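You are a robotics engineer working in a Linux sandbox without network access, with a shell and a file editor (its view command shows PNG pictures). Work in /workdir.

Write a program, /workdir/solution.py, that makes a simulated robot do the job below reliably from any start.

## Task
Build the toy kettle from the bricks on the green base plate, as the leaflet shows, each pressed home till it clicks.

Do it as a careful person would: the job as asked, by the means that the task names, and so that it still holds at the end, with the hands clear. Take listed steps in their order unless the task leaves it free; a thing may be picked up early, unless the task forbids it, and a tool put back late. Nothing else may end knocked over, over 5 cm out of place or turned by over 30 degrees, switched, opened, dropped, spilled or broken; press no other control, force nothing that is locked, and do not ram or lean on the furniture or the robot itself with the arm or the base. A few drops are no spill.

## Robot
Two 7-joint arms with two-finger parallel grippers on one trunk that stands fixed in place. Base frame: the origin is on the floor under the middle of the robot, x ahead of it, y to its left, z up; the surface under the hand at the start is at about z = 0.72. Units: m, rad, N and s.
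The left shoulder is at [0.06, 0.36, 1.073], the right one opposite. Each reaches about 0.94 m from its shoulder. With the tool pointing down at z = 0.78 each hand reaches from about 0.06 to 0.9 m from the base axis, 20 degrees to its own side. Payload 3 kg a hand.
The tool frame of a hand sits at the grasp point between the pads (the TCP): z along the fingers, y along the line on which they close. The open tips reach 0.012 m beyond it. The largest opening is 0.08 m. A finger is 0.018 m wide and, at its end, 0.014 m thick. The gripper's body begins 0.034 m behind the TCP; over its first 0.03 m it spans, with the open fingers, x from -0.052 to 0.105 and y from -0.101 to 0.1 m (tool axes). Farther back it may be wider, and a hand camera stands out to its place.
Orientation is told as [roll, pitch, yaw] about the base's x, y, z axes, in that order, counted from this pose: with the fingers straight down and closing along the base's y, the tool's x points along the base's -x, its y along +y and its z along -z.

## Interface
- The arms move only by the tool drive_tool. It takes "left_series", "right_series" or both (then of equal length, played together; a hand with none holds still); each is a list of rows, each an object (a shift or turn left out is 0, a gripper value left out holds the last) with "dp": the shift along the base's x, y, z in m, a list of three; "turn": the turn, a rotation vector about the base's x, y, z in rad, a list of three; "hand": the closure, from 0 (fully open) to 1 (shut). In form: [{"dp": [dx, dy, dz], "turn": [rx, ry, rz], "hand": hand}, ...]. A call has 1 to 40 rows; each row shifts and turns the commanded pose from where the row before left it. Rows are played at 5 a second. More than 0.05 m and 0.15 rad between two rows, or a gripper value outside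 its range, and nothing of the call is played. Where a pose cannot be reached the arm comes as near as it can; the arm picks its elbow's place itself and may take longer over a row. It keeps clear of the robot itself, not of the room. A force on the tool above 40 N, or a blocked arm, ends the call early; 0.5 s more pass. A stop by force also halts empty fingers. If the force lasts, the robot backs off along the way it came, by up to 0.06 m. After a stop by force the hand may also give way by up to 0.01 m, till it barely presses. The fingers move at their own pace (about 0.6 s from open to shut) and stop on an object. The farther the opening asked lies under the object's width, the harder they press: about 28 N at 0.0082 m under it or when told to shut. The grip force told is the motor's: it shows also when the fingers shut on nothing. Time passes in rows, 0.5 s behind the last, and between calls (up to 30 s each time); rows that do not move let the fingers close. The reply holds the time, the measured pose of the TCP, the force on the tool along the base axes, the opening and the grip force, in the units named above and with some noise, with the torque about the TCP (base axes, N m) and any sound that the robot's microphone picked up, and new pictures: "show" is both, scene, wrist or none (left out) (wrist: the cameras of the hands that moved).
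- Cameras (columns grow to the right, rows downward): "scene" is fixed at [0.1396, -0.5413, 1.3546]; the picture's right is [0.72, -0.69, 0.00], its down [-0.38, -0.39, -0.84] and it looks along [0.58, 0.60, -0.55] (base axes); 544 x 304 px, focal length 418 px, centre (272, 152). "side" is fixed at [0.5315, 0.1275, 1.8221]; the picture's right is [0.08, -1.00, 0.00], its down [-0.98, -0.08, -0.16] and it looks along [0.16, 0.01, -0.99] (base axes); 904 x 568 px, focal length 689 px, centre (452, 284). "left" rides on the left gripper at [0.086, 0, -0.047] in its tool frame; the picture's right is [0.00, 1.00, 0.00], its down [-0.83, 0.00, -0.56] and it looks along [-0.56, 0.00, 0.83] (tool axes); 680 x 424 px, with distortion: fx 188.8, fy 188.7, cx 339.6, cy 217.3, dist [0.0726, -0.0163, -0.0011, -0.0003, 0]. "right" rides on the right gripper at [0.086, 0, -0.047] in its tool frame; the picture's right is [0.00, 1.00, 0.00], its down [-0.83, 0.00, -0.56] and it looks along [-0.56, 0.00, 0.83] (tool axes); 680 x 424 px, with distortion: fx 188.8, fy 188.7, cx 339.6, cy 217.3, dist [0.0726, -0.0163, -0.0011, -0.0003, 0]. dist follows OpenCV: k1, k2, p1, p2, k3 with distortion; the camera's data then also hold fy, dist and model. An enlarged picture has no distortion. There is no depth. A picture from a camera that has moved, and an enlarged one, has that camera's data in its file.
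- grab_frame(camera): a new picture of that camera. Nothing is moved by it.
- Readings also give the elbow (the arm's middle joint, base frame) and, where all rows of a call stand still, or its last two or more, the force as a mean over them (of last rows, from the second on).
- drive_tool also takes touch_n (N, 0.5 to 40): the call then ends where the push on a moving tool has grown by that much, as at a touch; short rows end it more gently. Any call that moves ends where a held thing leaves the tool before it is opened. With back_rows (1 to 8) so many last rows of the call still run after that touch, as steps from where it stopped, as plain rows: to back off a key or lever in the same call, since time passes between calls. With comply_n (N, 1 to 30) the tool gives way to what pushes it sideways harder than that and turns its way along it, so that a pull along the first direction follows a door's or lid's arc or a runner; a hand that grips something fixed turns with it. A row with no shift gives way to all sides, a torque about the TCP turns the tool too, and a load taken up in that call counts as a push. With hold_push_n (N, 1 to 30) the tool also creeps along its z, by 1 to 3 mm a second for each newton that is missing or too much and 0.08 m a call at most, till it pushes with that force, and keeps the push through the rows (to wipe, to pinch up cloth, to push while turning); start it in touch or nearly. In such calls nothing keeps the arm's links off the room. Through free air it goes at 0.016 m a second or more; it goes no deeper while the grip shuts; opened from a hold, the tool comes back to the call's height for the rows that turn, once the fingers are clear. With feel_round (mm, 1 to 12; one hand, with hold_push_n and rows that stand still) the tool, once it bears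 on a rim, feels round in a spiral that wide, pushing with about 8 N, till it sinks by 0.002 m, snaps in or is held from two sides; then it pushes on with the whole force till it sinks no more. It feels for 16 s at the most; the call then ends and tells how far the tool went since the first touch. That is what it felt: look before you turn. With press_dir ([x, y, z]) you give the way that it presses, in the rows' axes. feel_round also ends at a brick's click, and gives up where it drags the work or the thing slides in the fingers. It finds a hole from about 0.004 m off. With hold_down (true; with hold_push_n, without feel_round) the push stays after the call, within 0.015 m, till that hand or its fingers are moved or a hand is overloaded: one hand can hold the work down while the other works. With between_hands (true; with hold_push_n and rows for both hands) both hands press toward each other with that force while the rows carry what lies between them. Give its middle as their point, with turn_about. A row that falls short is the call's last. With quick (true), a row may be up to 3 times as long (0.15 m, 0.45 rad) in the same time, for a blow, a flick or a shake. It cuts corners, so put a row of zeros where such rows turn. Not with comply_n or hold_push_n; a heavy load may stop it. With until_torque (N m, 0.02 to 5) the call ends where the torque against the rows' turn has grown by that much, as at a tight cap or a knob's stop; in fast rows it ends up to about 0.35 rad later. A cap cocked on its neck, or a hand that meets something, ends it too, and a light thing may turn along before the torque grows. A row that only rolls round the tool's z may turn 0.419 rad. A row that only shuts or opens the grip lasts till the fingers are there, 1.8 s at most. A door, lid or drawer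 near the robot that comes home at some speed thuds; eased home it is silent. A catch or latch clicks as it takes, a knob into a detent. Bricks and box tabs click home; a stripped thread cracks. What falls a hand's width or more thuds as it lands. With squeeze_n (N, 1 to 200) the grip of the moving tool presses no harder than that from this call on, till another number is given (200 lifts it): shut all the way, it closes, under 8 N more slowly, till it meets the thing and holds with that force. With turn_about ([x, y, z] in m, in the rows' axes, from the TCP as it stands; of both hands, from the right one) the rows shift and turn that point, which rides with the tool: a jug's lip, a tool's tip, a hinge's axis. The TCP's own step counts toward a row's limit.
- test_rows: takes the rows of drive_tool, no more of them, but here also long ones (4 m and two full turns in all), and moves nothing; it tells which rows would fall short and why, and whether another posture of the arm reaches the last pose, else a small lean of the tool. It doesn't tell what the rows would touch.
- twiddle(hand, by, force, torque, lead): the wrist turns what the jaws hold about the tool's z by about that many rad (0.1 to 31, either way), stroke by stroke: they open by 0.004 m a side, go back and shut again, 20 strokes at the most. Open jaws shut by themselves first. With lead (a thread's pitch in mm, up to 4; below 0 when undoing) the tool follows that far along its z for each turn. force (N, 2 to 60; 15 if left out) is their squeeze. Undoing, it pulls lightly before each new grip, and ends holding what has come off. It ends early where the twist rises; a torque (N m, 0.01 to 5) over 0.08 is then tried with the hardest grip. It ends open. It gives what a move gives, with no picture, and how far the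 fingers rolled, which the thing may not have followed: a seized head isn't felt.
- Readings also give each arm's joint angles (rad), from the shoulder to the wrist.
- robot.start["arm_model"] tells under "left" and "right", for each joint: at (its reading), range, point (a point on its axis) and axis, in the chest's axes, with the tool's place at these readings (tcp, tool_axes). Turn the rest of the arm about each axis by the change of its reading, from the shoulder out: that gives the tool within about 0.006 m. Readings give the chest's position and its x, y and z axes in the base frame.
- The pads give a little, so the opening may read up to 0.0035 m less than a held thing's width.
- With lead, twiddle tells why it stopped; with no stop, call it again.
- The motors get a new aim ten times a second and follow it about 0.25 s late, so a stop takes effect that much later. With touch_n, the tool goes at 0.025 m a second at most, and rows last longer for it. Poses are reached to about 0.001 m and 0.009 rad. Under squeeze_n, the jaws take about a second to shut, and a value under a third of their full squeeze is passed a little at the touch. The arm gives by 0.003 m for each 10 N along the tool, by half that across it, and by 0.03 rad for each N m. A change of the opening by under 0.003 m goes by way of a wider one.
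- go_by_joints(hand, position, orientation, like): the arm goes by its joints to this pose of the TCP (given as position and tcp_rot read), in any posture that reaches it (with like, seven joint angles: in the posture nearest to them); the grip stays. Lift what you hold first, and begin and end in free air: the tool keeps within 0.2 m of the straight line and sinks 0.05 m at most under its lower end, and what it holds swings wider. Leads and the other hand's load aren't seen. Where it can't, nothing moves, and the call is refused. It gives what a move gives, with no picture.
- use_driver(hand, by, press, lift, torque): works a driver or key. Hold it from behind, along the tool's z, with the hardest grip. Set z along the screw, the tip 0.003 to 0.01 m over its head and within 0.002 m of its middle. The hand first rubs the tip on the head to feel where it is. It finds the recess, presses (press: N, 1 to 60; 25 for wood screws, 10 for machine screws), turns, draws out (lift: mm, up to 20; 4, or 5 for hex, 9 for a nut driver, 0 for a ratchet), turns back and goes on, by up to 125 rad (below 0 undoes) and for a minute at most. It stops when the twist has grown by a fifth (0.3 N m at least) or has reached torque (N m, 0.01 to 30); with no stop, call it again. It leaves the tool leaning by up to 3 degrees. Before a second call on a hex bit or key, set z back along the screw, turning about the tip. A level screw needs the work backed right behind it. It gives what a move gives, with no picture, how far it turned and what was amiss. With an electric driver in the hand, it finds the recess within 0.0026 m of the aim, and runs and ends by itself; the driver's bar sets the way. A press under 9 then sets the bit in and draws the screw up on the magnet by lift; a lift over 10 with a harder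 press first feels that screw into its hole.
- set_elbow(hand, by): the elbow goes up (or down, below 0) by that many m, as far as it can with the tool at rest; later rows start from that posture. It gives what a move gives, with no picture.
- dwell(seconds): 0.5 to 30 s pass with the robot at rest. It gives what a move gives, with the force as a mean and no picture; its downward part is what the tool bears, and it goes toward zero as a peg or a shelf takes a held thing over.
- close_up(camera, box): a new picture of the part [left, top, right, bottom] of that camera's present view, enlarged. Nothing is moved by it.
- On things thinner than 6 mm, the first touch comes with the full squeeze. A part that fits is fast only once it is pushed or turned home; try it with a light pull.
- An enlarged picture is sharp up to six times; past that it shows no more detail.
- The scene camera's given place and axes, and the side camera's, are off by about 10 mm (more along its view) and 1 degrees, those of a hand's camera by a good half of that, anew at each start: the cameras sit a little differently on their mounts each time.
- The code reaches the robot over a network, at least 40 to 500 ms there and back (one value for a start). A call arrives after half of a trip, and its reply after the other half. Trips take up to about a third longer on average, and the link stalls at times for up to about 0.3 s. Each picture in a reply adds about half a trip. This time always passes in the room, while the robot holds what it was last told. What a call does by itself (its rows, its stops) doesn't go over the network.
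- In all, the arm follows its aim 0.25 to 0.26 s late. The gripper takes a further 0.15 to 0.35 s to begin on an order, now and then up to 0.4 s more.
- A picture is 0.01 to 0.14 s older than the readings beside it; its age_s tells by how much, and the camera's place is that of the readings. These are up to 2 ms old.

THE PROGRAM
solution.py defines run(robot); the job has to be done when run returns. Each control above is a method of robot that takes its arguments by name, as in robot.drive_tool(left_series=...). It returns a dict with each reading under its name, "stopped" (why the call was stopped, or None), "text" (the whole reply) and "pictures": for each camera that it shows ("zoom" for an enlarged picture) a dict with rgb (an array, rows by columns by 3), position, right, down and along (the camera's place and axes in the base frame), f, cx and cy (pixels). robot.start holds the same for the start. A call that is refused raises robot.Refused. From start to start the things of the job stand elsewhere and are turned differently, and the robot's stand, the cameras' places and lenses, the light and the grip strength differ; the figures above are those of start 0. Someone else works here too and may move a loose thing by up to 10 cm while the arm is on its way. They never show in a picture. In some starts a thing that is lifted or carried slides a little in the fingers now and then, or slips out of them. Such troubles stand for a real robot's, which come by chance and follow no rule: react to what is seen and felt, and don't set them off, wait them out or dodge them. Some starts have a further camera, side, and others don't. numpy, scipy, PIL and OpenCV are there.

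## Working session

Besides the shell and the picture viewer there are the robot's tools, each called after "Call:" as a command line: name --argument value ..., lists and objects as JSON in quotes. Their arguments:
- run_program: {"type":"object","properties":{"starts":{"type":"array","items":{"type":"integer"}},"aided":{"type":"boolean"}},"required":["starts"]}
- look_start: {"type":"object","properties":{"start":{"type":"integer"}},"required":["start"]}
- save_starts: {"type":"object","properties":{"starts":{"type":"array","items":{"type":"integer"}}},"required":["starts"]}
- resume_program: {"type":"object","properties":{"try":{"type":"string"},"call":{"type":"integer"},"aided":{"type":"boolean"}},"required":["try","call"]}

Start 0 reads:
t: 0.0
left_position: [0.4529, 0.272, 0.9659]
left_tcp_rot: [0.0, 0.0, 0.0]
left_force: [0.5, -0.6, -0.1]
left_ft_torque: [0.0, 0.02, 0.02]
left_opening: 0.08
left_grasp_force: 0.0
left_joint angles: [0.094, -0.276, 0.131, 2.672, 0.052, 0.745, 0.182]
left_elbow: [0.0494, 0.351, 1.3977]
right_position: [0.6256, -0.1075, 0.9642]
right_tcp_rot: [0.0, 0.0, 0.0]
right_force: [-0.2, -0.4, 0.1]
right_ft_torque: [0.0, -0.01, 0.04]
right_opening: 0.0797
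right_grasp_force: 0.1
right_joint angles: [0.346, 0.328, 0.079, 1.916, -0.033, 0.899, 0.442]
right_elbow: [0.2266, -0.2929, 1.3445]
chest position: [0.0, 0.0, 1.073]
chest axes: [[1.0, 0.0, 0.0], [0.0, 1.0, 0.0], [0.0, 0.0, 1.0]]
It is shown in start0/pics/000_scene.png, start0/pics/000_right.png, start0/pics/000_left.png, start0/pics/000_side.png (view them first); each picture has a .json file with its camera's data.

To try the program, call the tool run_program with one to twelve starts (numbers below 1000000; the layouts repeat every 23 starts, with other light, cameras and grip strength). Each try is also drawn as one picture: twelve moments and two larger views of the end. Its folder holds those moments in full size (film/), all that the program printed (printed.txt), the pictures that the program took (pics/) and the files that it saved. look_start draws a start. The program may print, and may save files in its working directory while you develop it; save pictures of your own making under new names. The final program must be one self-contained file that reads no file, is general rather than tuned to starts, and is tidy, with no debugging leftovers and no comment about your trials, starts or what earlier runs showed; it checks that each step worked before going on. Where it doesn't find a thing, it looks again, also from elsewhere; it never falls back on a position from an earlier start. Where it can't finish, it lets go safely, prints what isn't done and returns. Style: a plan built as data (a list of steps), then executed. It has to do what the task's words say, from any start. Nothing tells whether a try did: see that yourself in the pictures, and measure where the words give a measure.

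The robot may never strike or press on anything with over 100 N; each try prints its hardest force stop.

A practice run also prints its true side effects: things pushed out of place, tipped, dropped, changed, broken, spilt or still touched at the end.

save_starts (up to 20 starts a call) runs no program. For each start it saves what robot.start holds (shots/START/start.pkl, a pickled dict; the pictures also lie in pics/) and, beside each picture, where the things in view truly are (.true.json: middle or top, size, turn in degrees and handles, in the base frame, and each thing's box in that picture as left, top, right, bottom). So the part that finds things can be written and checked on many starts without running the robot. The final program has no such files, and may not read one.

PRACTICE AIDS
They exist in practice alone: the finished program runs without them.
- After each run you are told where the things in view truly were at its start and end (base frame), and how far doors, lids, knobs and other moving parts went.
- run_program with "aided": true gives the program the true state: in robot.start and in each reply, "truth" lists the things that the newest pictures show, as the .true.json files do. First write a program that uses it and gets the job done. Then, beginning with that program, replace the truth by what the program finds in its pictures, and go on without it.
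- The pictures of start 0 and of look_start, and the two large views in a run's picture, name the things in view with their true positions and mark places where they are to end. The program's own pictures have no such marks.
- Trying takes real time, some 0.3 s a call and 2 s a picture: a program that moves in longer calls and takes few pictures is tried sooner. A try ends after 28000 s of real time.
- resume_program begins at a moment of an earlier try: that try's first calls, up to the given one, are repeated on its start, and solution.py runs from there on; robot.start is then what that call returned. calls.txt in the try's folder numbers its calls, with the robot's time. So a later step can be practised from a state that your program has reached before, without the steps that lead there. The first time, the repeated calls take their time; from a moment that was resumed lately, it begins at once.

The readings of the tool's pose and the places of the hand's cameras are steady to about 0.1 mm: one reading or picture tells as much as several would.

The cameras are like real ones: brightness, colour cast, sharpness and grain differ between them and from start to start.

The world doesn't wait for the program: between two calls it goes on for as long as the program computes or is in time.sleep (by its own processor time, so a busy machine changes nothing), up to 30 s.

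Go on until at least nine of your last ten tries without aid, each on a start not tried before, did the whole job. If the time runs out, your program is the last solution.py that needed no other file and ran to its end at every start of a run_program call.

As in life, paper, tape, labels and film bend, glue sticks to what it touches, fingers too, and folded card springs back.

```bash
cd /workdir; ls -laR . | head -60; for f in start0/pics/*.json; do echo $f; cat $f; echo; done; nproc; free -g; python3 -V
```

```text
.:
total 16
drwxr-xr-x  4 agent agent 4096 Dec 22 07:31 .
drwxr-xr-x 22 root  root  4096 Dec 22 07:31 ..
drwxr-xr-x  2 agent agent 4096 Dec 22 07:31 pics
drwxr-xr-x  3 agent agent 4096 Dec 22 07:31 start0

./pics:
total 8
drwxr-xr-x 2 agent agent 4096 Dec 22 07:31 .
drwxr-xr-x 4 agent agent 4096 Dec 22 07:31 ..

./start0:
total 12
drwxr-xr-x 3 agent agent 4096 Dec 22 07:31 .
drwxr-xr-x 4 agent agent 4096 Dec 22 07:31 ..
drwxr-xr-x 2 agent agent 4096 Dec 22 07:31 pics

./start0/pics:
total 1744
drwxr-xr-x 2 agent agent   4096 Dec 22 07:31 .
drwxr-xr-x 3 agent agent   4096 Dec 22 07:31 ..
-rw-r--r-- 1 agent agent    274 Jan  1  1970 000_left.json
-rw-r--r-- 1 agent agent 381669 Jan  1  1970 000_left.png
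-rw-r--r-- 1 agent agent    277 Jan  1  1970 000_right.json
-rw-r--r-- 1 agent agent 388833 Jan  1  1970 000_right.png
-rw-r--r-- 1 agent agent    197 Jan  1  1970 000_scene.json
-rw-r--r-- 1 agent agent 263790 Jan  1  1970 000_scene.png
-rw-r--r-- 1 agent agent    197 Jan  1  1970 000_side.json
-rw-r--r-- 1 agent agent 717164 Jan  1  1970 000_side.png
start0/pics/000_left.json
{"position": [0.3682, 0.2724, 1.0135], "right": [-0.0004, 1.0, -0.0001], "down": [0.827, 0.0004, 0.5622], "along": [0.5622, 0.0002, -0.827], "f": 188.8, "cx": 339.6, "cy": 217.3, "fy": 188.7, "dist": [0.0726, -0.0163, -0.0011, -0.0003, 0], "model": "radial", "age_s": 0.035}
start0/pics/000_right.json
{"position": [0.5393, -0.1068, 1.0121], "right": [-0.0005, 1.0, -0.0002], "down": [0.8268, 0.0004, 0.5624], "along": [0.5624, 0.0002, -0.8268], "f": 188.8, "cx": 339.6, "cy": 217.3, "fy": 188.7, "dist": [0.0726, -0.0163, -0.0011, -0.0003, 0], "model": "radial", "age_s": 0.031}
start0/pics/000_scene.json
{"position": [0.1396, -0.5413, 1.3546], "right": [0.7204, -0.6935, 0.0], "down": [-0.3801, -0.3948, -0.8365], "along": [0.5801, 0.6026, -0.548], "f": 417.6, "cx": 272.0, "cy": 152.0, "age_s": 0.02}
start0/pics/000_side.json
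{"position": [0.5315, 0.1275, 1.8221], "right": [0.0788, -0.9969, 0.0], "down": [-0.984, -0.0778, -0.1601], "along": [0.1596, 0.0126, -0.9871], "f": 688.6, "cx": 452.0, "cy": 284.0, "age_s": 0.045}
2
               total        used        free      shared  buff/cache   available
Mem:               3           0           3           0           0           3
Swap:              0           0           0
Python 3.13.15
```

View /workdir/start0/pics/000_scene.png

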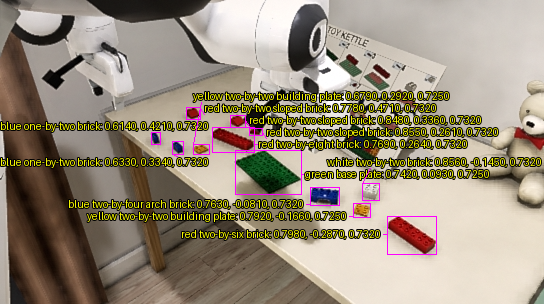

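View /workdir/start0/pics/000_right.png

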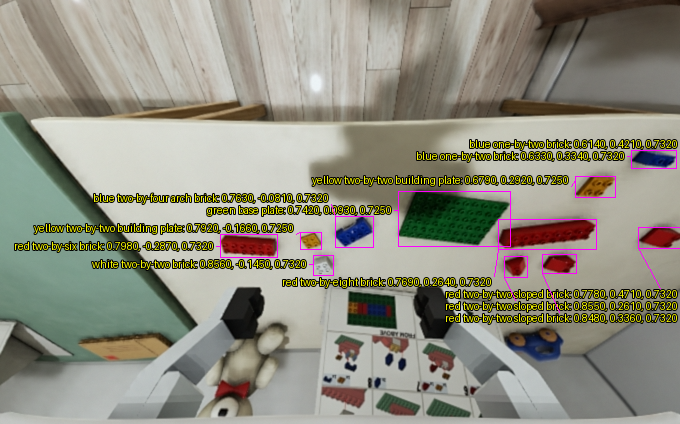

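View /workdir/start0/pics/000_left.png

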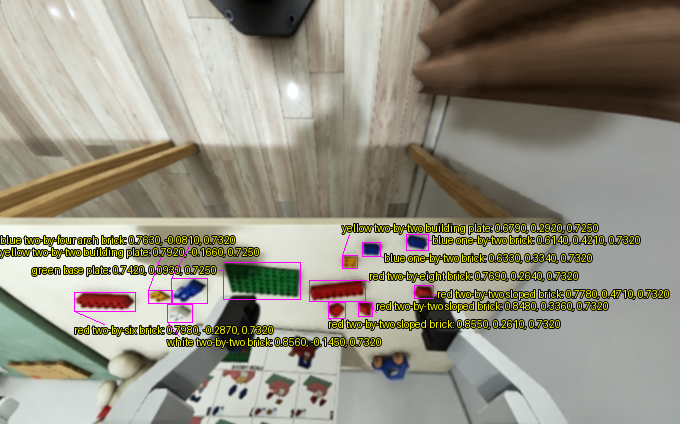

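View /workdir/start0/pics/000_side.png

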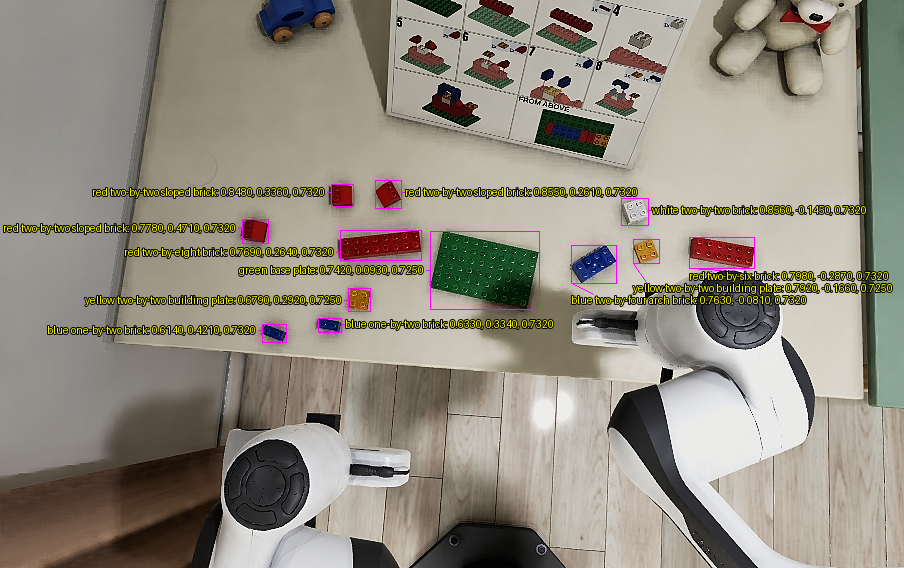

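Call:
save_starts --starts '[0,1,2,3,4,5,6,7,8,9,10,11,12,13,14,15,16,17,18,19]'

```text
shots/0: start.pkl, pics/000_scene.true.json, pics/000_right.true.json, pics/000_left.true.json, pics/000_side.true.json
shots/1: start.pkl, pics/000_scene.true.json, pics/000_right.true.json, pics/000_left.true.json, pics/000_side.true.json
shots/2: start.pkl, pics/000_scene.true.json, pics/000_right.true.json, pics/000_left.true.json, pics/000_side.true.json
shots/3: start.pkl, pics/000_scene.true.json, pics/000_right.true.json, pics/000_left.true.json, pics/000_side.true.json
shots/4: start.pkl, pics/000_scene.true.json, pics/000_right.true.json, pics/000_left.true.json, pics/000_side.true.json
shots/5: start.pkl, pics/000_scene.true.json, pics/000_right.true.json, pics/000_left.true.json, pics/000_side.true.json
shots/6: start.pkl, pics/000_scene.true.json, pics/000_right.true.json, pics/000_left.true.json, pics/000_side.true.json
shots/7: start.pkl, pics/000_scene.true.json, pics/000_right.true.json, pics/000_left.true.json, pics/000_side.true.json
shots/8: start.pkl, pics/000_scene.true.json, pics/000_right.true.json, pics/000_left.true.json, pics/000_side.true.json
shots/9: start.pkl, pics/000_scene.true.json, pics/000_right.true.json, pics/000_left.true.json, pics/000_side.true.json
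shots/10: start.pkl, pics/000_scene.true.json, pics/000_right.true.json, pics/000_left.true.json, pics/000_side.true.json
shots/11: start.pkl, pics/000_scene.true.json, pics/000_right.true.json, pics/000_left.true.json, pics/000_side.true.json
shots/12: start.pkl, pics/000_scene.true.json, pics/000_right.true.json, pics/000_left.true.json, pics/000_side.true.json
shots/13: start.pkl, pics/000_scene.true.json, pics/000_right.true.json, pics/000_left.true.json, pics/000_side.true.json
shots/14: start.pkl, pics/000_scene.true.json, pics/000_right.true.json, pics/000_left.true.json, pics/000_side.true.json
shots/15: start.pkl, pics/000_scene.true.json, pics/000_right.true.json, pics/000_left.true.json, pics/000_side.true.json
shots/16: start.pkl, pics/000_scene.true.json, pics/000_right.true.json, pics/000_left.true.json, pics/000_side.true.json
shots/17: start.pkl, pics/000_scene.true.json, pics/000_right.true.json, pics/000_left.true.json, pics/000_side.true.json
shots/18: start.pkl, pics/000_scene.true.json, pics/000_right.true.json, pics/000_left.true.json, pics/000_side.true.json
shots/19: start.pkl, pics/000_scene.true.json, pics/000_right.true.json, pics/000_left.true.json, pics/000_side.true.json
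```

Call:
save_starts --starts '[20,21,22,23,24,25,26,27]'

```text
shots/20: start.pkl, pics/000_scene.true.json, pics/000_right.true.json, pics/000_left.true.json, pics/000_side.true.json
shots/21: start.pkl, pics/000_scene.true.json, pics/000_right.true.json, pics/000_left.true.json, pics/000_side.true.json
shots/22: start.pkl, pics/000_scene.true.json, pics/000_right.true.json, pics/000_left.true.json, pics/000_side.true.json
shots/23: start.pkl, pics/000_scene.true.json, pics/000_right.true.json, pics/000_left.true.json, pics/000_side.true.json
shots/24: start.pkl, pics/000_scene.true.json, pics/000_right.true.json, pics/000_left.true.json, pics/000_side.true.json
shots/25: start.pkl, pics/000_scene.true.json, pics/000_right.true.json, pics/000_left.true.json, pics/000_side.true.json
shots/26: start.pkl, pics/000_scene.true.json, pics/000_right.true.json, pics/000_left.true.json, pics/000_side.true.json
shots/27: start.pkl, pics/000_scene.true.json, pics/000_right.true.json, pics/000_left.true.json, pics/000_side.true.json
```

```bash
cd /workdir; ls shots/0 shots/0/pics; cat shots/0/pics/000_side.true.json; python3 -c "
import pickle
d=pickle.load(open('shots/0/start.pkl','rb'))
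for k,v in d.items():
    if k=='pictures':
        for c,p in v.items(): print(c,{a:(b if a!='rgb' else b.shape) for a,b in p.items()})
    else: print(k,repr(v))
"; pip list 2>/dev/null
```

```text
shots/0:
pics
start.pkl

shots/0/pics:
000_left.json
000_left.png
000_left.true.json
000_right.json
000_right.png
000_right.true.json
000_scene.json
000_scene.png
000_scene.true.json
000_side.json
000_side.png
000_side.true.json
{"time_s": 0.0, "things": [{"name": "green base plate", "centre": [0.742, 0.093, 0.725], "size": [0.16, 0.096, 0.011], "yaw": -98.0, "tilt": 0, "foot_top_z": [0.72, 0.731], "box": [430, 231, 539, 309]}, {"name": "red two-by-six brick", "centre": [0.798, -0.287, 0.732], "size": [0.096, 0.032, 0.023], "yaw": -96.0, "tilt": 0, "foot_top_z": [0.72, 0.743], "box": [689, 237, 754, 268]}, {"name": "red two-by-eight brick", "centre": [0.769, 0.264, 0.732], "size": [0.128, 0.032, 0.023], "yaw": -79.0, "tilt": 0, "foot_top_z": [0.72, 0.743], "box": [340, 230, 421, 260]}, {"name": "white two-by-two brick", "centre": [0.856, -0.145, 0.732], "size": [0.032, 0.032, 0.023], "yaw": 112.0, "tilt": 0, "foot_top_z": [0.72, 0.743], "box": [621, 198, 648, 225]}, {"name": "red two-by-two sloped brick", "centre": [0.778, 0.471, 0.732], "size": [0.032, 0.032, 0.023], "yaw": -94.0, "tilt": 0, "foot_top_z": [0.72, 0.743], "box": [242, 219, 268, 243]}, {"name": "red two-by-two sloped brick", "centre": [0.855, 0.261, 0.732], "size": [0.032, 0.032, 0.023], "yaw": 124.0, "tilt": 0, "foot_top_z": [0.72, 0.743], "box": [375, 180, 401, 208]}, {"name": "red two-by-two sloped brick", "centre": [0.848, 0.336, 0.732], "size": [0.032, 0.032, 0.023], "yaw": -83.0, "tilt": 0, "foot_top_z": [0.72, 0.743], "box": [331, 184, 353, 206]}, {"name": "yellow two-by-two building plate", "centre":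 [0.792, -0.166, 0.725], "size": [0.032, 0.032, 0.011], "yaw": -67.0, "tilt": 0, "foot_top_z": [0.72, 0.731], "box": [633, 239, 659, 263]}, {"name": "blue one-by-two brick", "centre": [0.633, 0.334, 0.732], "size": [0.032, 0.016, 0.023], "yaw": 84.0, "tilt": 0, "foot_top_z": [0.72, 0.743], "box": [318, 318, 341, 332]}, {"name": "blue one-by-two brick", "centre": [0.614, 0.421, 0.732], "size": [0.032, 0.016, 0.023], "yaw": 73.0, "tilt": 0, "foot_top_z": [0.72, 0.743], "box": [262, 324, 286, 342]}, {"name": "blue two-by-four arch brick", "centre": [0.763, -0.081, 0.732], "size": [0.064, 0.032, 0.023], "yaw": -54.0, "tilt": 0, "foot_top_z": [0.72, 0.743], "box": [571, 245, 616, 283]}, {"name": "yellow two-by-two building plate", "centre": [0.679, 0.292, 0.725], "size": [0.032, 0.032, 0.011], "yaw": 86.0, "tilt": 0, "foot_top_z": [0.72, 0.731], "box": [348, 288, 370, 311]}]}stopped None
text 't: 0.0\nleft_position: [0.4529, 0.272, 0.9659]\nleft_tcp_rot: [0.0, 0.0, 0.0]\nleft_force: [0.5, -0.6, -0.1]\nleft_ft_torque: [0.0, 0.02, 0.02]\nleft_opening: 0.08\nleft_grasp_force: 0.0\nleft_joint angles: [0.094, -0.276, 0.131, 2.672, 0.052, 0.745, 0.182]\nleft_elbow: [0.0494, 0.351, 1.3977]\nright_position: [0.6256, -0.1075, 0.9642]\nright_tcp_rot: [0.0, 0.0, 0.0]\nright_force: [-0.2, -0.4, 0.1]\nright_ft_torque: [0.0, -0.01, 0.04]\nright_opening: 0.0797\nright_grasp_force: 0.1\nright_joint angles: [0.346, 0.328, 0.079, 1.916, -0.033, 0.899, 0.442]\nright_elbow: [0.2266, -0.2929, 1.3445]\nchest position: [0.0, 0.0, 1.073]\nchest axes: [[1.0, 0.0, 0.0], [0.0, 1.0, 0.0], [0.0, 0.0, 1.0]]'
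t 0.0
left_position [0.4529, 0.272, 0.9659]
left_tcp_rot [0.0, 0.0, 0.0]
left_force [0.5, -0.6, -0.1]
left_ft_torque [0.0, 0.02, 0.02]
left_opening 0.08
left_grasp_force 0.0
left_joint angles [0.094, -0.276, 0.131, 2.672, 0.052, 0.745, 0.182]
left_elbow [0.0494, 0.351, 1.3977]
right_position [0.6256, -0.1075, 0.9642]
right_tcp_rot [0.0, 0.0, 0.0]
right_force [-0.2, -0.4, 0.1]
right_ft_torque [0.0, -0.01, 0.04]
right_opening 0.0797
right_grasp_force 0.1
right_joint angles [0.346, 0.328, 0.079, 1.916, -0.033, 0.899, 0.442]
right_elbow [0.2266, -0.2929, 1.3445]
chest position [0.0, 0.0, 1.073]
chest axes [[1.0, 0.0, 0.0], [0.0, 1.0, 0.0], [0.0, 0.0, 1.0]]
scene {'position': array([ 0.1396, -0.5413,  1.3546]), 'right': array([ 0.7204, -0.6935,  0.    ]), 'down': array([-0.3801, -0.3948, -0.8365]), 'along': array([ 0.5801,  0.6026, -0.548 ]), 'f': 417.6, 'cx': 272.0, 'cy': 152.0, 'age_s': 0.02, 'rgb': (304, 544, 3)}
right {'position': array([ 0.5393, -0.1068,  1.0121]), 'right': array([-5.e-04,  1.e+00, -2.e-04]), 'down': array([8.268e-01, 4.000e-04, 5.624e-01]), 'along': array([ 5.624e-01,  2.000e-04, -8.268e-01]), 'f': 188.8, 'cx': 339.6, 'cy': 217.3, 'fy': 188.7, 'dist': array([ 0.0726, -0.0163, -0.0011, -0.0003,  0.    ]), 'model': 'radial', 'age_s': 0.031, 'rgb': (424, 680, 3)}
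left {'position': array([0.3682, 0.2724, 1.0135]), 'right': array([-4.e-04,  1.e+00, -1.e-04]), 'down': array([8.270e-01, 4.000e-04, 5.622e-01]), 'along': array([ 5.622e-01,  2.000e-04, -8.270e-01]), 'f': 188.8, 'cx': 339.6, 'cy': 217.3, 'fy': 188.7, 'dist': array([ 0.0726, -0.0163, -0.0011, -0.0003,  0.    ]), 'model': 'radial', 'age_s': 0.035, 'rgb': (424, 680, 3)}
side {'position': array([0.5315, 0.1275, 1.8221]), 'right': array([ 0.0788, -0.9969,  0.    ]), 'down': array([-0.984 , -0.0778, -0.1601]), 'along': array([ 0.1596,  0.0126, -0.9871]), 'f': 688.6, 'cx': 452.0, 'cy': 284.0, 'age_s': 0.045, 'rgb': (568, 904, 3)}
arm_model {'left': {'at': [0.09372, -0.27646, 0.13125, 2.67158, 0.05271, 0.74491, 0.18117], 'range': [[-2.86234, 2.86234], [-1.72788, 1.72788], [-2.86234, 2.86234], [0.10472, 3.03687], [-2.86234, 2.86234], [-0.57596, 3.12414], [-3.64774, 2.07694]], 'point': [[0.06, 0.36, 0.0], [0.06, 0.36, 0.0], [-0.0259, 0.3681, 0.304], [0.0515, 0.35, 0.3263], [0.3663, 0.2879, 0.0999], [0.3663, 0.2879, 0.0999], [0.4529, 0.272, -0.0071]], 'axis': [[0.0, 0.0, -1.0], [0.0936, 0.9956, 0.0], [0.2717, -0.0255, -0.962], [0.218, 0.9753, 0.0357], [-0.6668, 0.1222, 0.7352], [0.1802, 0.9836, -0.0001], [0.0001, 0.0, 1.0]], 'slides': [False, False, False, False, False, False, False], 'tcp': [0.4529, 0.272, -0.1071], 'tool_axes': [[-1.0, 0.0, 0.0001], [0.0, 1.0, 0.0], [-0.0001, 0.0, -1.0]]}, 'right': {'at': [0.34627, 0.32777, 0.07889, 1.9162, -0.03246, 0.89867, 0.44122], 'range': [[-2.86234, 2.86234], [-1.72788, 1.72788], [-2.86234, 2.86234], [0.10472, 3.03687], [-2.86234, 2.86234], [-0.57596, 3.12414], [-3.64774, 2.07694]], 'point': [[0.06, -0.36, 0.0], [0.06, -0.36, 0.0], [0.1557, -0.3255, 0.2992], [0.2267, -0.2929, 0.2727], [0.546, -0.1451, 0.0982], [0.546, -0.1451, 0.0982], [0.6256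, -0.1075, -0.0088]], 'axis': [[0.0, 0.0, 1.0], [-0.3394, 0.9406, 0.0], [0.3028, 0.1092, 0.9468], [-0.4086, 0.9124, 0.0254], [0.7077, 0.3342, -0.6225], [-0.4271, 0.9042, 0.0], [0.0002, 0.0, -1.0]], 'slides': [False, False, False, False, False, False, False], 'tcp': [0.6256, -0.1075, -0.1088], 'tool_axes': [[-1.0, 0.0, -0.0002], [-0.0001, 1.0, 0.0], [0.0002, 0.0, -1.0]]}}
```

```bash
cd /workdir; python3 -c "
import numpy,scipy,cv2,PIL
print(numpy.__version__,scipy.__version__,cv2.__version__,PIL.__version__)
"; python3 -c "
import pickle,json,glob,os
for s in range(28):
    d=pickle.load(open(f'shots/{s}/start.pkl','rb'))
    th={}
    best=[]
    for f in glob.glob(f'shots/{s}/pics/*.true.json'):
        for t in json.load(open(f))['things']:
            th[(t['name'],tuple(t['centre']))]=t
    print('==',s,list(d['pictures']),d['left_position'],d['right_position'],d['chest position'],len(th))
    for t in th.values(): print('    ',t['name'],t['centre'],t['size'],t['yaw'],t['tilt'])
" > all.txt; grep == all.txt; head -80 all.txt; python3 -c "import matplotlib; print('mpl')"; python3 -c "import torch"; which gcc g++
```

```text
2.3.5 1.16.1 4.12.0 12.3.0
== 0 ['scene', 'right', 'left', 'side'] [0.4529, 0.272, 0.9659] [0.6256, -0.1075, 0.9642] [0.0, 0.0, 1.073] 12
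== 1 ['scene', 'right', 'left', 'side'] [0.4514, 0.2889, 1.0469] [0.483, -0.0461, 1.0075] [-0.0, 0.0, 1.0729] 12
== 2 ['scene', 'right', 'left', 'side'] [0.4497, 0.2983, 1.0283] [0.6377, -0.1393, 1.0312] [-0.0001, 0.0002, 1.0731] 12
== 3 ['scene', 'right', 'left', 'side'] [0.4723, 0.3823, 0.9583] [0.5191, -0.1399, 0.9967] [0.0001, -0.0001, 1.0731] 12
== 4 ['scene', 'right', 'left', 'side'] [0.5723, 0.3485, 1.0334] [0.4787, -0.0787, 0.9933] [0.0001, 0.0001, 1.0729] 12
== 5 ['scene', 'right', 'left', 'side'] [0.5027, 0.4341, 1.0056] [0.6569, -0.1245, 1.0486] [0.0, -0.0, 1.0728] 12
== 6 ['scene', 'right', 'left', 'side'] [0.4864, 0.3353, 1.0371] [0.48, -0.0699, 0.9762] [0.0001, 0.0, 1.073] 12
== 7 ['scene', 'right', 'left', 'side'] [0.5126, 0.4418, 1.0267] [0.5583, -0.1044, 1.0275] [0.0001, -0.0, 1.0729] 12
== 8 ['scene', 'right', 'left', 'side'] [0.4267, 0.345, 1.0252] [0.6416, -0.177, 1.0307] [-0.0001, -0.0, 1.0731] 12
== 9 ['scene', 'right', 'left', 'side'] [0.4869, 0.4084, 1.0363] [0.6779, -0.1335, 0.9666] [-0.0, -0.0002, 1.0731] 12
== 10 ['scene', 'right', 'left', 'side'] [0.4344, 0.3629, 1.0067] [0.4825, -0.0508, 1.0152] [0.0001, -0.0001, 1.0729] 12
== 11 ['scene', 'right', 'left', 'side'] [0.5001, 0.4182, 1.0017] [0.5381, -0.0421, 0.9837] [-0.0001, -0.0001, 1.0731] 12
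== 12 ['scene', 'right', 'left', 'side'] [0.4545, 0.3773, 1.0469] [0.4824, -0.0518, 1.0346] [0.0001, -0.0, 1.073] 12
== 13 ['scene', 'right', 'left', 'side'] [0.4211, 0.3578, 0.9693] [0.4942, -0.1431, 1.0604] [0.0, 0.0, 1.073] 12
== 14 ['scene', 'right', 'left', 'side'] [0.5356, 0.3116, 1.0375] [0.6807, -0.1319, 1.0529] [0.0001, -0.0001, 1.073] 13
== 15 ['scene', 'right', 'left', 'side'] [0.5818, 0.3459, 0.9778] [0.481, -0.0636, 0.9948] [-0.0001, 0.0002, 1.0728] 12
== 16 ['scene', 'right', 'left', 'side'] [0.4997, 0.3421, 0.996] [0.4818, -0.0575, 0.9814] [0.0, -0.0001, 1.0731] 12
== 17 ['scene', 'right', 'left', 'side'] [0.4101, 0.3242, 0.9587] [0.6791, -0.1174, 0.9876] [-0.0, -0.0001, 1.073] 13
== 18 ['scene', 'right', 'left', 'side'] [0.4344, 0.292, 1.0131] [0.4833, -0.0441, 1.0213] [-0.0001, 0.0003, 1.073] 12
== 19 ['scene', 'right', 'left', 'side'] [0.5189, 0.3927, 1.0473] [0.5625, -0.1277, 1.0155] [-0.0, -0.0, 1.0731] 12
== 20 ['scene', 'right', 'left', 'side'] [0.5048, 0.2742, 0.9974] [0.625, -0.1887, 1.061] [-0.0001, -0.0, 1.0732] 12
== 21 ['scene', 'right', 'left', 'side'] [0.4943, 0.3348, 1.0499] [0.5273, -0.1199, 1.0573] [-0.0001, -0.0001, 1.0731] 12
== 22 ['scene', 'right', 'left', 'side'] [0.4742, 0.372, 0.9577] [0.6064, -0.1071, 1.0114] [-0.0, 0.0001, 1.0731] 12
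== 23 ['scene', 'right', 'left', 'side'] [0.4154, 0.3525, 1.0597] [0.648, -0.1241, 0.9922] [0.0, -0.0, 1.073] 12
== 24 ['scene', 'right', 'left', 'side'] [0.4843, 0.4238, 0.9975] [0.5289, -0.0878, 1.0049] [-0.0002, -0.0001, 1.0727] 12
== 25 ['scene', 'right', 'left', 'side'] [0.462, 0.357, 0.9684] [0.6219, -0.1532, 0.9663] [-0.0002, -0.0, 1.0731] 12
== 26 ['scene', 'right', 'left', 'side'] [0.4895, 0.3917, 0.9612] [0.5637, -0.1522, 1.0235] [0.0001, 0.0, 1.073] 12
== 27 ['scene', 'right', 'left', 'side'] [0.4761, 0.3389, 1.0032] [0.5234, -0.0964, 1.0152] [0.0002, 0.0002, 1.0731] 12
== 0 ['scene', 'right', 'left', 'side'] [0.4529, 0.272, 0.9659] [0.6256, -0.1075, 0.9642] [0.0, 0.0, 1.073] 12
     green base plate [0.742, 0.093, 0.725] [0.16, 0.096, 0.011] -98.0 0
     red two-by-six brick [0.798, -0.287, 0.732] [0.096, 0.032, 0.023] -96.0 0
     red two-by-eight brick [0.769, 0.264, 0.732] [0.128, 0.032, 0.023] -79.0 0
     white two-by-two brick [0.856, -0.145, 0.732] [0.032, 0.032, 0.023] 112.0 0
     red two-by-two sloped brick [0.778, 0.471, 0.732] [0.032, 0.032, 0.023] -94.0 0
     red two-by-two sloped brick [0.855, 0.261, 0.732] [0.032, 0.032, 0.023] 124.0 0
     red two-by-two sloped brick [0.848, 0.336, 0.732] [0.032, 0.032, 0.023] -83.0 0
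     yellow two-by-two building plate [0.792, -0.166, 0.725] [0.032, 0.032, 0.011] -67.0 0
     blue one-by-two brick [0.633, 0.334, 0.732] [0.032, 0.016, 0.023] 84.0 0
     blue one-by-two brick [0.614, 0.421, 0.732] [0.032, 0.016, 0.023] 73.0 0
     blue two-by-four arch brick [0.763, -0.081, 0.732] [0.064, 0.032, 0.023] -54.0 0
     yellow two-by-two building plate [0.679, 0.292, 0.725] [0.032, 0.032, 0.011] 86.0 0
== 1 ['scene', 'right', 'left', 'side'] [0.4514, 0.2889, 1.0469] [0.483, -0.0461, 1.0075] [-0.0, 0.0, 1.0729] 12
     green base plate [0.748, 0.081, 0.725] [0.16, 0.096, 0.011] -125.0 0
     red two-by-six brick [0.658, -0.236, 0.732] [0.096, 0.032, 0.023] -56.0 0
     red two-by-eight brick [0.743, 0.408, 0.732] [0.128, 0.032, 0.023] -101.0 0
     white two-by-two brick [0.744, -0.071, 0.732] [0.032, 0.032, 0.023] 106.0 0
     red two-by-two sloped brick [0.914, 0.39, 0.732] [0.032, 0.032, 0.023] -57.0 0
     red two-by-two sloped brick [0.814, 0.231, 0.732] [0.032, 0.032, 0.023] 122.0 0
     red two-by-two sloped brick [0.824, 0.397, 0.732] [0.032, 0.032, 0.023] -103.0 0
     yellow two-by-two building plate [0.708, -0.135, 0.725] [0.032, 0.032, 0.011] -85.0 0
     blue one-by-two brick [0.642, 0.373, 0.732] [0.032, 0.016, 0.023] 97.0 0
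     blue one-by-two brick [0.687, 0.464, 0.732] [0.032, 0.016, 0.023] 80.0 0
     blue two-by-four arch brick [0.89, -0.079, 0.732] [0.064, 0.032, 0.023] -78.0 0
     yellow two-by-two building plate [0.666, 0.275, 0.725] [0.032, 0.032, 0.011] 90.0 0
== 2 ['scene', 'right', 'left', 'side'] [0.4497, 0.2983, 1.0283] [0.6377, -0.1393, 1.0312] [-0.0001, 0.0002, 1.0731] 12
     green base plate [0.786, 0.051, 0.725] [0.16, 0.096, 0.011] -89.0 0
     red two-by-six brick [0.845, -0.194, 0.732] [0.096, 0.032, 0.023] -66.0 0
     red two-by-eight brick [0.755, 0.314, 0.732] [0.128, 0.032, 0.023] -108.0 0
     white two-by-two brick [0.773, -0.087, 0.732] [0.032, 0.032, 0.023] 52.0 0
     red two-by-two sloped brick [0.938, 0.323, 0.732] [0.032, 0.032, 0.023] -77.0 0
     red two-by-two sloped brick [0.739, 0.201, 0.732] [0.032, 0.032, 0.023] 119.0 0
     red two-by-two sloped brick [0.855, 0.34, 0.732] [0.032, 0.032, 0.023] -92.0 0
     yellow two-by-two building plate [0.654, -0.105, 0.725] [0.032, 0.032, 0.011] -118.0 0
     blue one-by-two brick [0.72, 0.428, 0.732] [0.032, 0.016, 0.023] 60.0 0
     blue one-by-two brick [0.644, 0.35, 0.732] [0.032, 0.016, 0.023] 120.0 0
     blue two-by-four arch brick [0.663, -0.013, 0.732] [0.064, 0.032, 0.023] -97.0 0
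     yellow two-by-two building plate [0.659, 0.212, 0.725] [0.032, 0.032, 0.011] 68.0 0
== 3 ['scene', 'right', 'left', 'side'] [0.4723, 0.3823, 0.9583] [0.5191, -0.1399, 0.9967] [0.0001, -0.0001, 1.0731] 12
     green base plate [0.784, 0.062, 0.725] [0.16, 0.096, 0.011] -58.0 0
     red two-by-six brick [0.7, -0.278, 0.732] [0.096, 0.032, 0.023] -78.0 0
     red two-by-eight brick [0.757, 0.39, 0.732] [0.128, 0.032, 0.023] -112.0 0
     white two-by-two brick [0.824, -0.114, 0.732] [0.032, 0.032, 0.023] 72.0 0
     red two-by-two sloped brick [0.888, 0.429, 0.732] [0.032, 0.032, 0.023] -92.0 0
     red two-by-two sloped brick [0.76, 0.192, 0.732] [0.032, 0.032, 0.023] 112.0 0
     red two-by-two sloped brick [0.859, 0.278, 0.732] [0.032, 0.032, 0.023] -83.0 0
     yellow two-by-two building plate [0.649, -0.037, 0.725] [0.032, 0.032, 0.011] -104.0 0
     blue one-by-two brick [0.646, 0.373, 0.732] [0.032, 0.016, 0.023] 86.0 0
     blue one-by-two brick [0.691, 0.462, 0.732] [0.032, 0.016, 0.023] 108.0 0
     blue two-by-four arch brick [0.759, -0.152, 0.732] [0.064, 0.032, 0.023] -85.0 0
     yellow two-by-two building plate [0.628, 0.166, 0.725] [0.032, 0.032, 0.011] 106.0 0
== 4 ['scene', 'right', 'left', 'side'] [0.5723, 0.3485, 1.0334] [0.4787, -0.0787, 0.9933] [0.0001, 0.0001, 1.0729] 12
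     green base plate [0.75, 0.105, 0.725] [0.16, 0.096, 0.011] -97.0 0
     red two-by-six brick [0.676, -0.27, 0.732] [0.096, 0.032, 0.023] -105.0 0
     red two-by-eight brick [0.741, 0.415, 0.732] [0.128, 0.032, 0.023] -96.0 0
     white two-by-two brick [0.797, -0.081, 0.732] [0.032, 0.032, 0.023] 111.0 0
     red two-by-two sloped brick [0.886, 0.47, 0.732] [0.032, 0.032, 0.023] -90.0 0
     red two-by-two sloped brick [0.926, 0.299, 0.732] [0.032, 0.032, 0.023] 84.0 0
     red two-by-two sloped brick [0.767, 0.26, 0.732] [0.032, 0.032, 0.023] -94.0 0
     yellow two-by-two building plate [0.672, -0.021, 0.725] [0.032, 0.032, 0.011] -58.0 0
     blue one-by-two brick [0.76, 0.311, 0.732] [0.032, 0.016, 0.023] 60.0 0
     blue one-by-two brick [0.679, 0.393, 0.732] [0.032, 0.016, 0.023] 98.0 0
     blue two-by-four arch brick [0.851, -0.009, 0.732] [0.064, 0.032, 0.023] -85.0 0
     yellow two-by-two building plate [0.705, 0.289, 0.725] [0.032, 0.032, 0.011] 83.0 0
== 5 ['scene', 'right', 'left', 'side'] [0.5027, 0.4341, 1.0056] [0.6569, -0.1245, 1.0486] [0.0, -0.0, 1.0728] 12
     green base plate [0.818, 0.097, 0.725] [0.16, 0.096, 0.011] -86.0 0
     red two-by-six brick [0.671, -0.204, 0.732] [0.096, 0.032, 0.023] -56.0 0
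     red two-by-eight brick [0.748, 0.36, 0.732] [0.128, 0.032, 0.023] -76.0 0
     white two-by-two brick [0.821, -0.144, 0.732] [0.032, 0.032, 0.023] 102.0 0
     red two-by-two sloped brick [0.927, 0.319, 0.732] [0.032, 0.032, 0.023] -115.0 0
     red two-by-two sloped brick [0.854, 0.297, 0.732] [0.032, 0.032, 0.023] 109.0 0
     red two-by-two sloped brick [0.845, 0.373, 0.732] [0.032, 0.032, 0.023] -63.0 0
     yellow two-by-two building plate [0.646, 0.004, 0.725] [0.032, 0.032, 0.011] -105.0 0
     blue one-by-two brick [0.694, 0.345, 0.732] [0.032, 0.016, 0.023] 93.0 0
     blue one-by-two brick [0.715, 0.483, 0.732] [0.032, 0.016, 0.023] 80.0 0
     blue two-by-four arch brick [0.711, -0.017, 0.732] [0.064, 0.032, 0.023] -73.0 0
     yellow two-by-two building plate [0.671, 0.19, 0.725] [0.032, 0.032, 0.011] 122.0 0
== 6 ['scene', 'right', 'left', 'side'] [0.4864, 0.3353, 1.0371] [0.48, -0.0699, 0.9762] [0.0001, 0.0, 1.073] 12
     green base plate [0.808, 0.105, 0.725] [0.16, 0.096, 0.011] -63.0 0Traceback (most recent call last):
  File "<string>", line 1, in <module>
    import matplotlib; print('mpl')
    ^^^^^^^^^^^^^^^^^
ModuleNotFoundError: No module named 'matplotlib'
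Traceback (most recent call last):
  File "<string>", line 1, in <module>
    import torch
ModuleNotFoundError: No module named 'torch'
which: no gcc in (/usr/local/sbin:/usr/local/bin:/usr/sbin:/usr/bin:/sbin:/bin)
which: no g++ in (/usr/local/sbin:/usr/local/bin:/usr/sbin:/usr/bin:/sbin:/bin)
```

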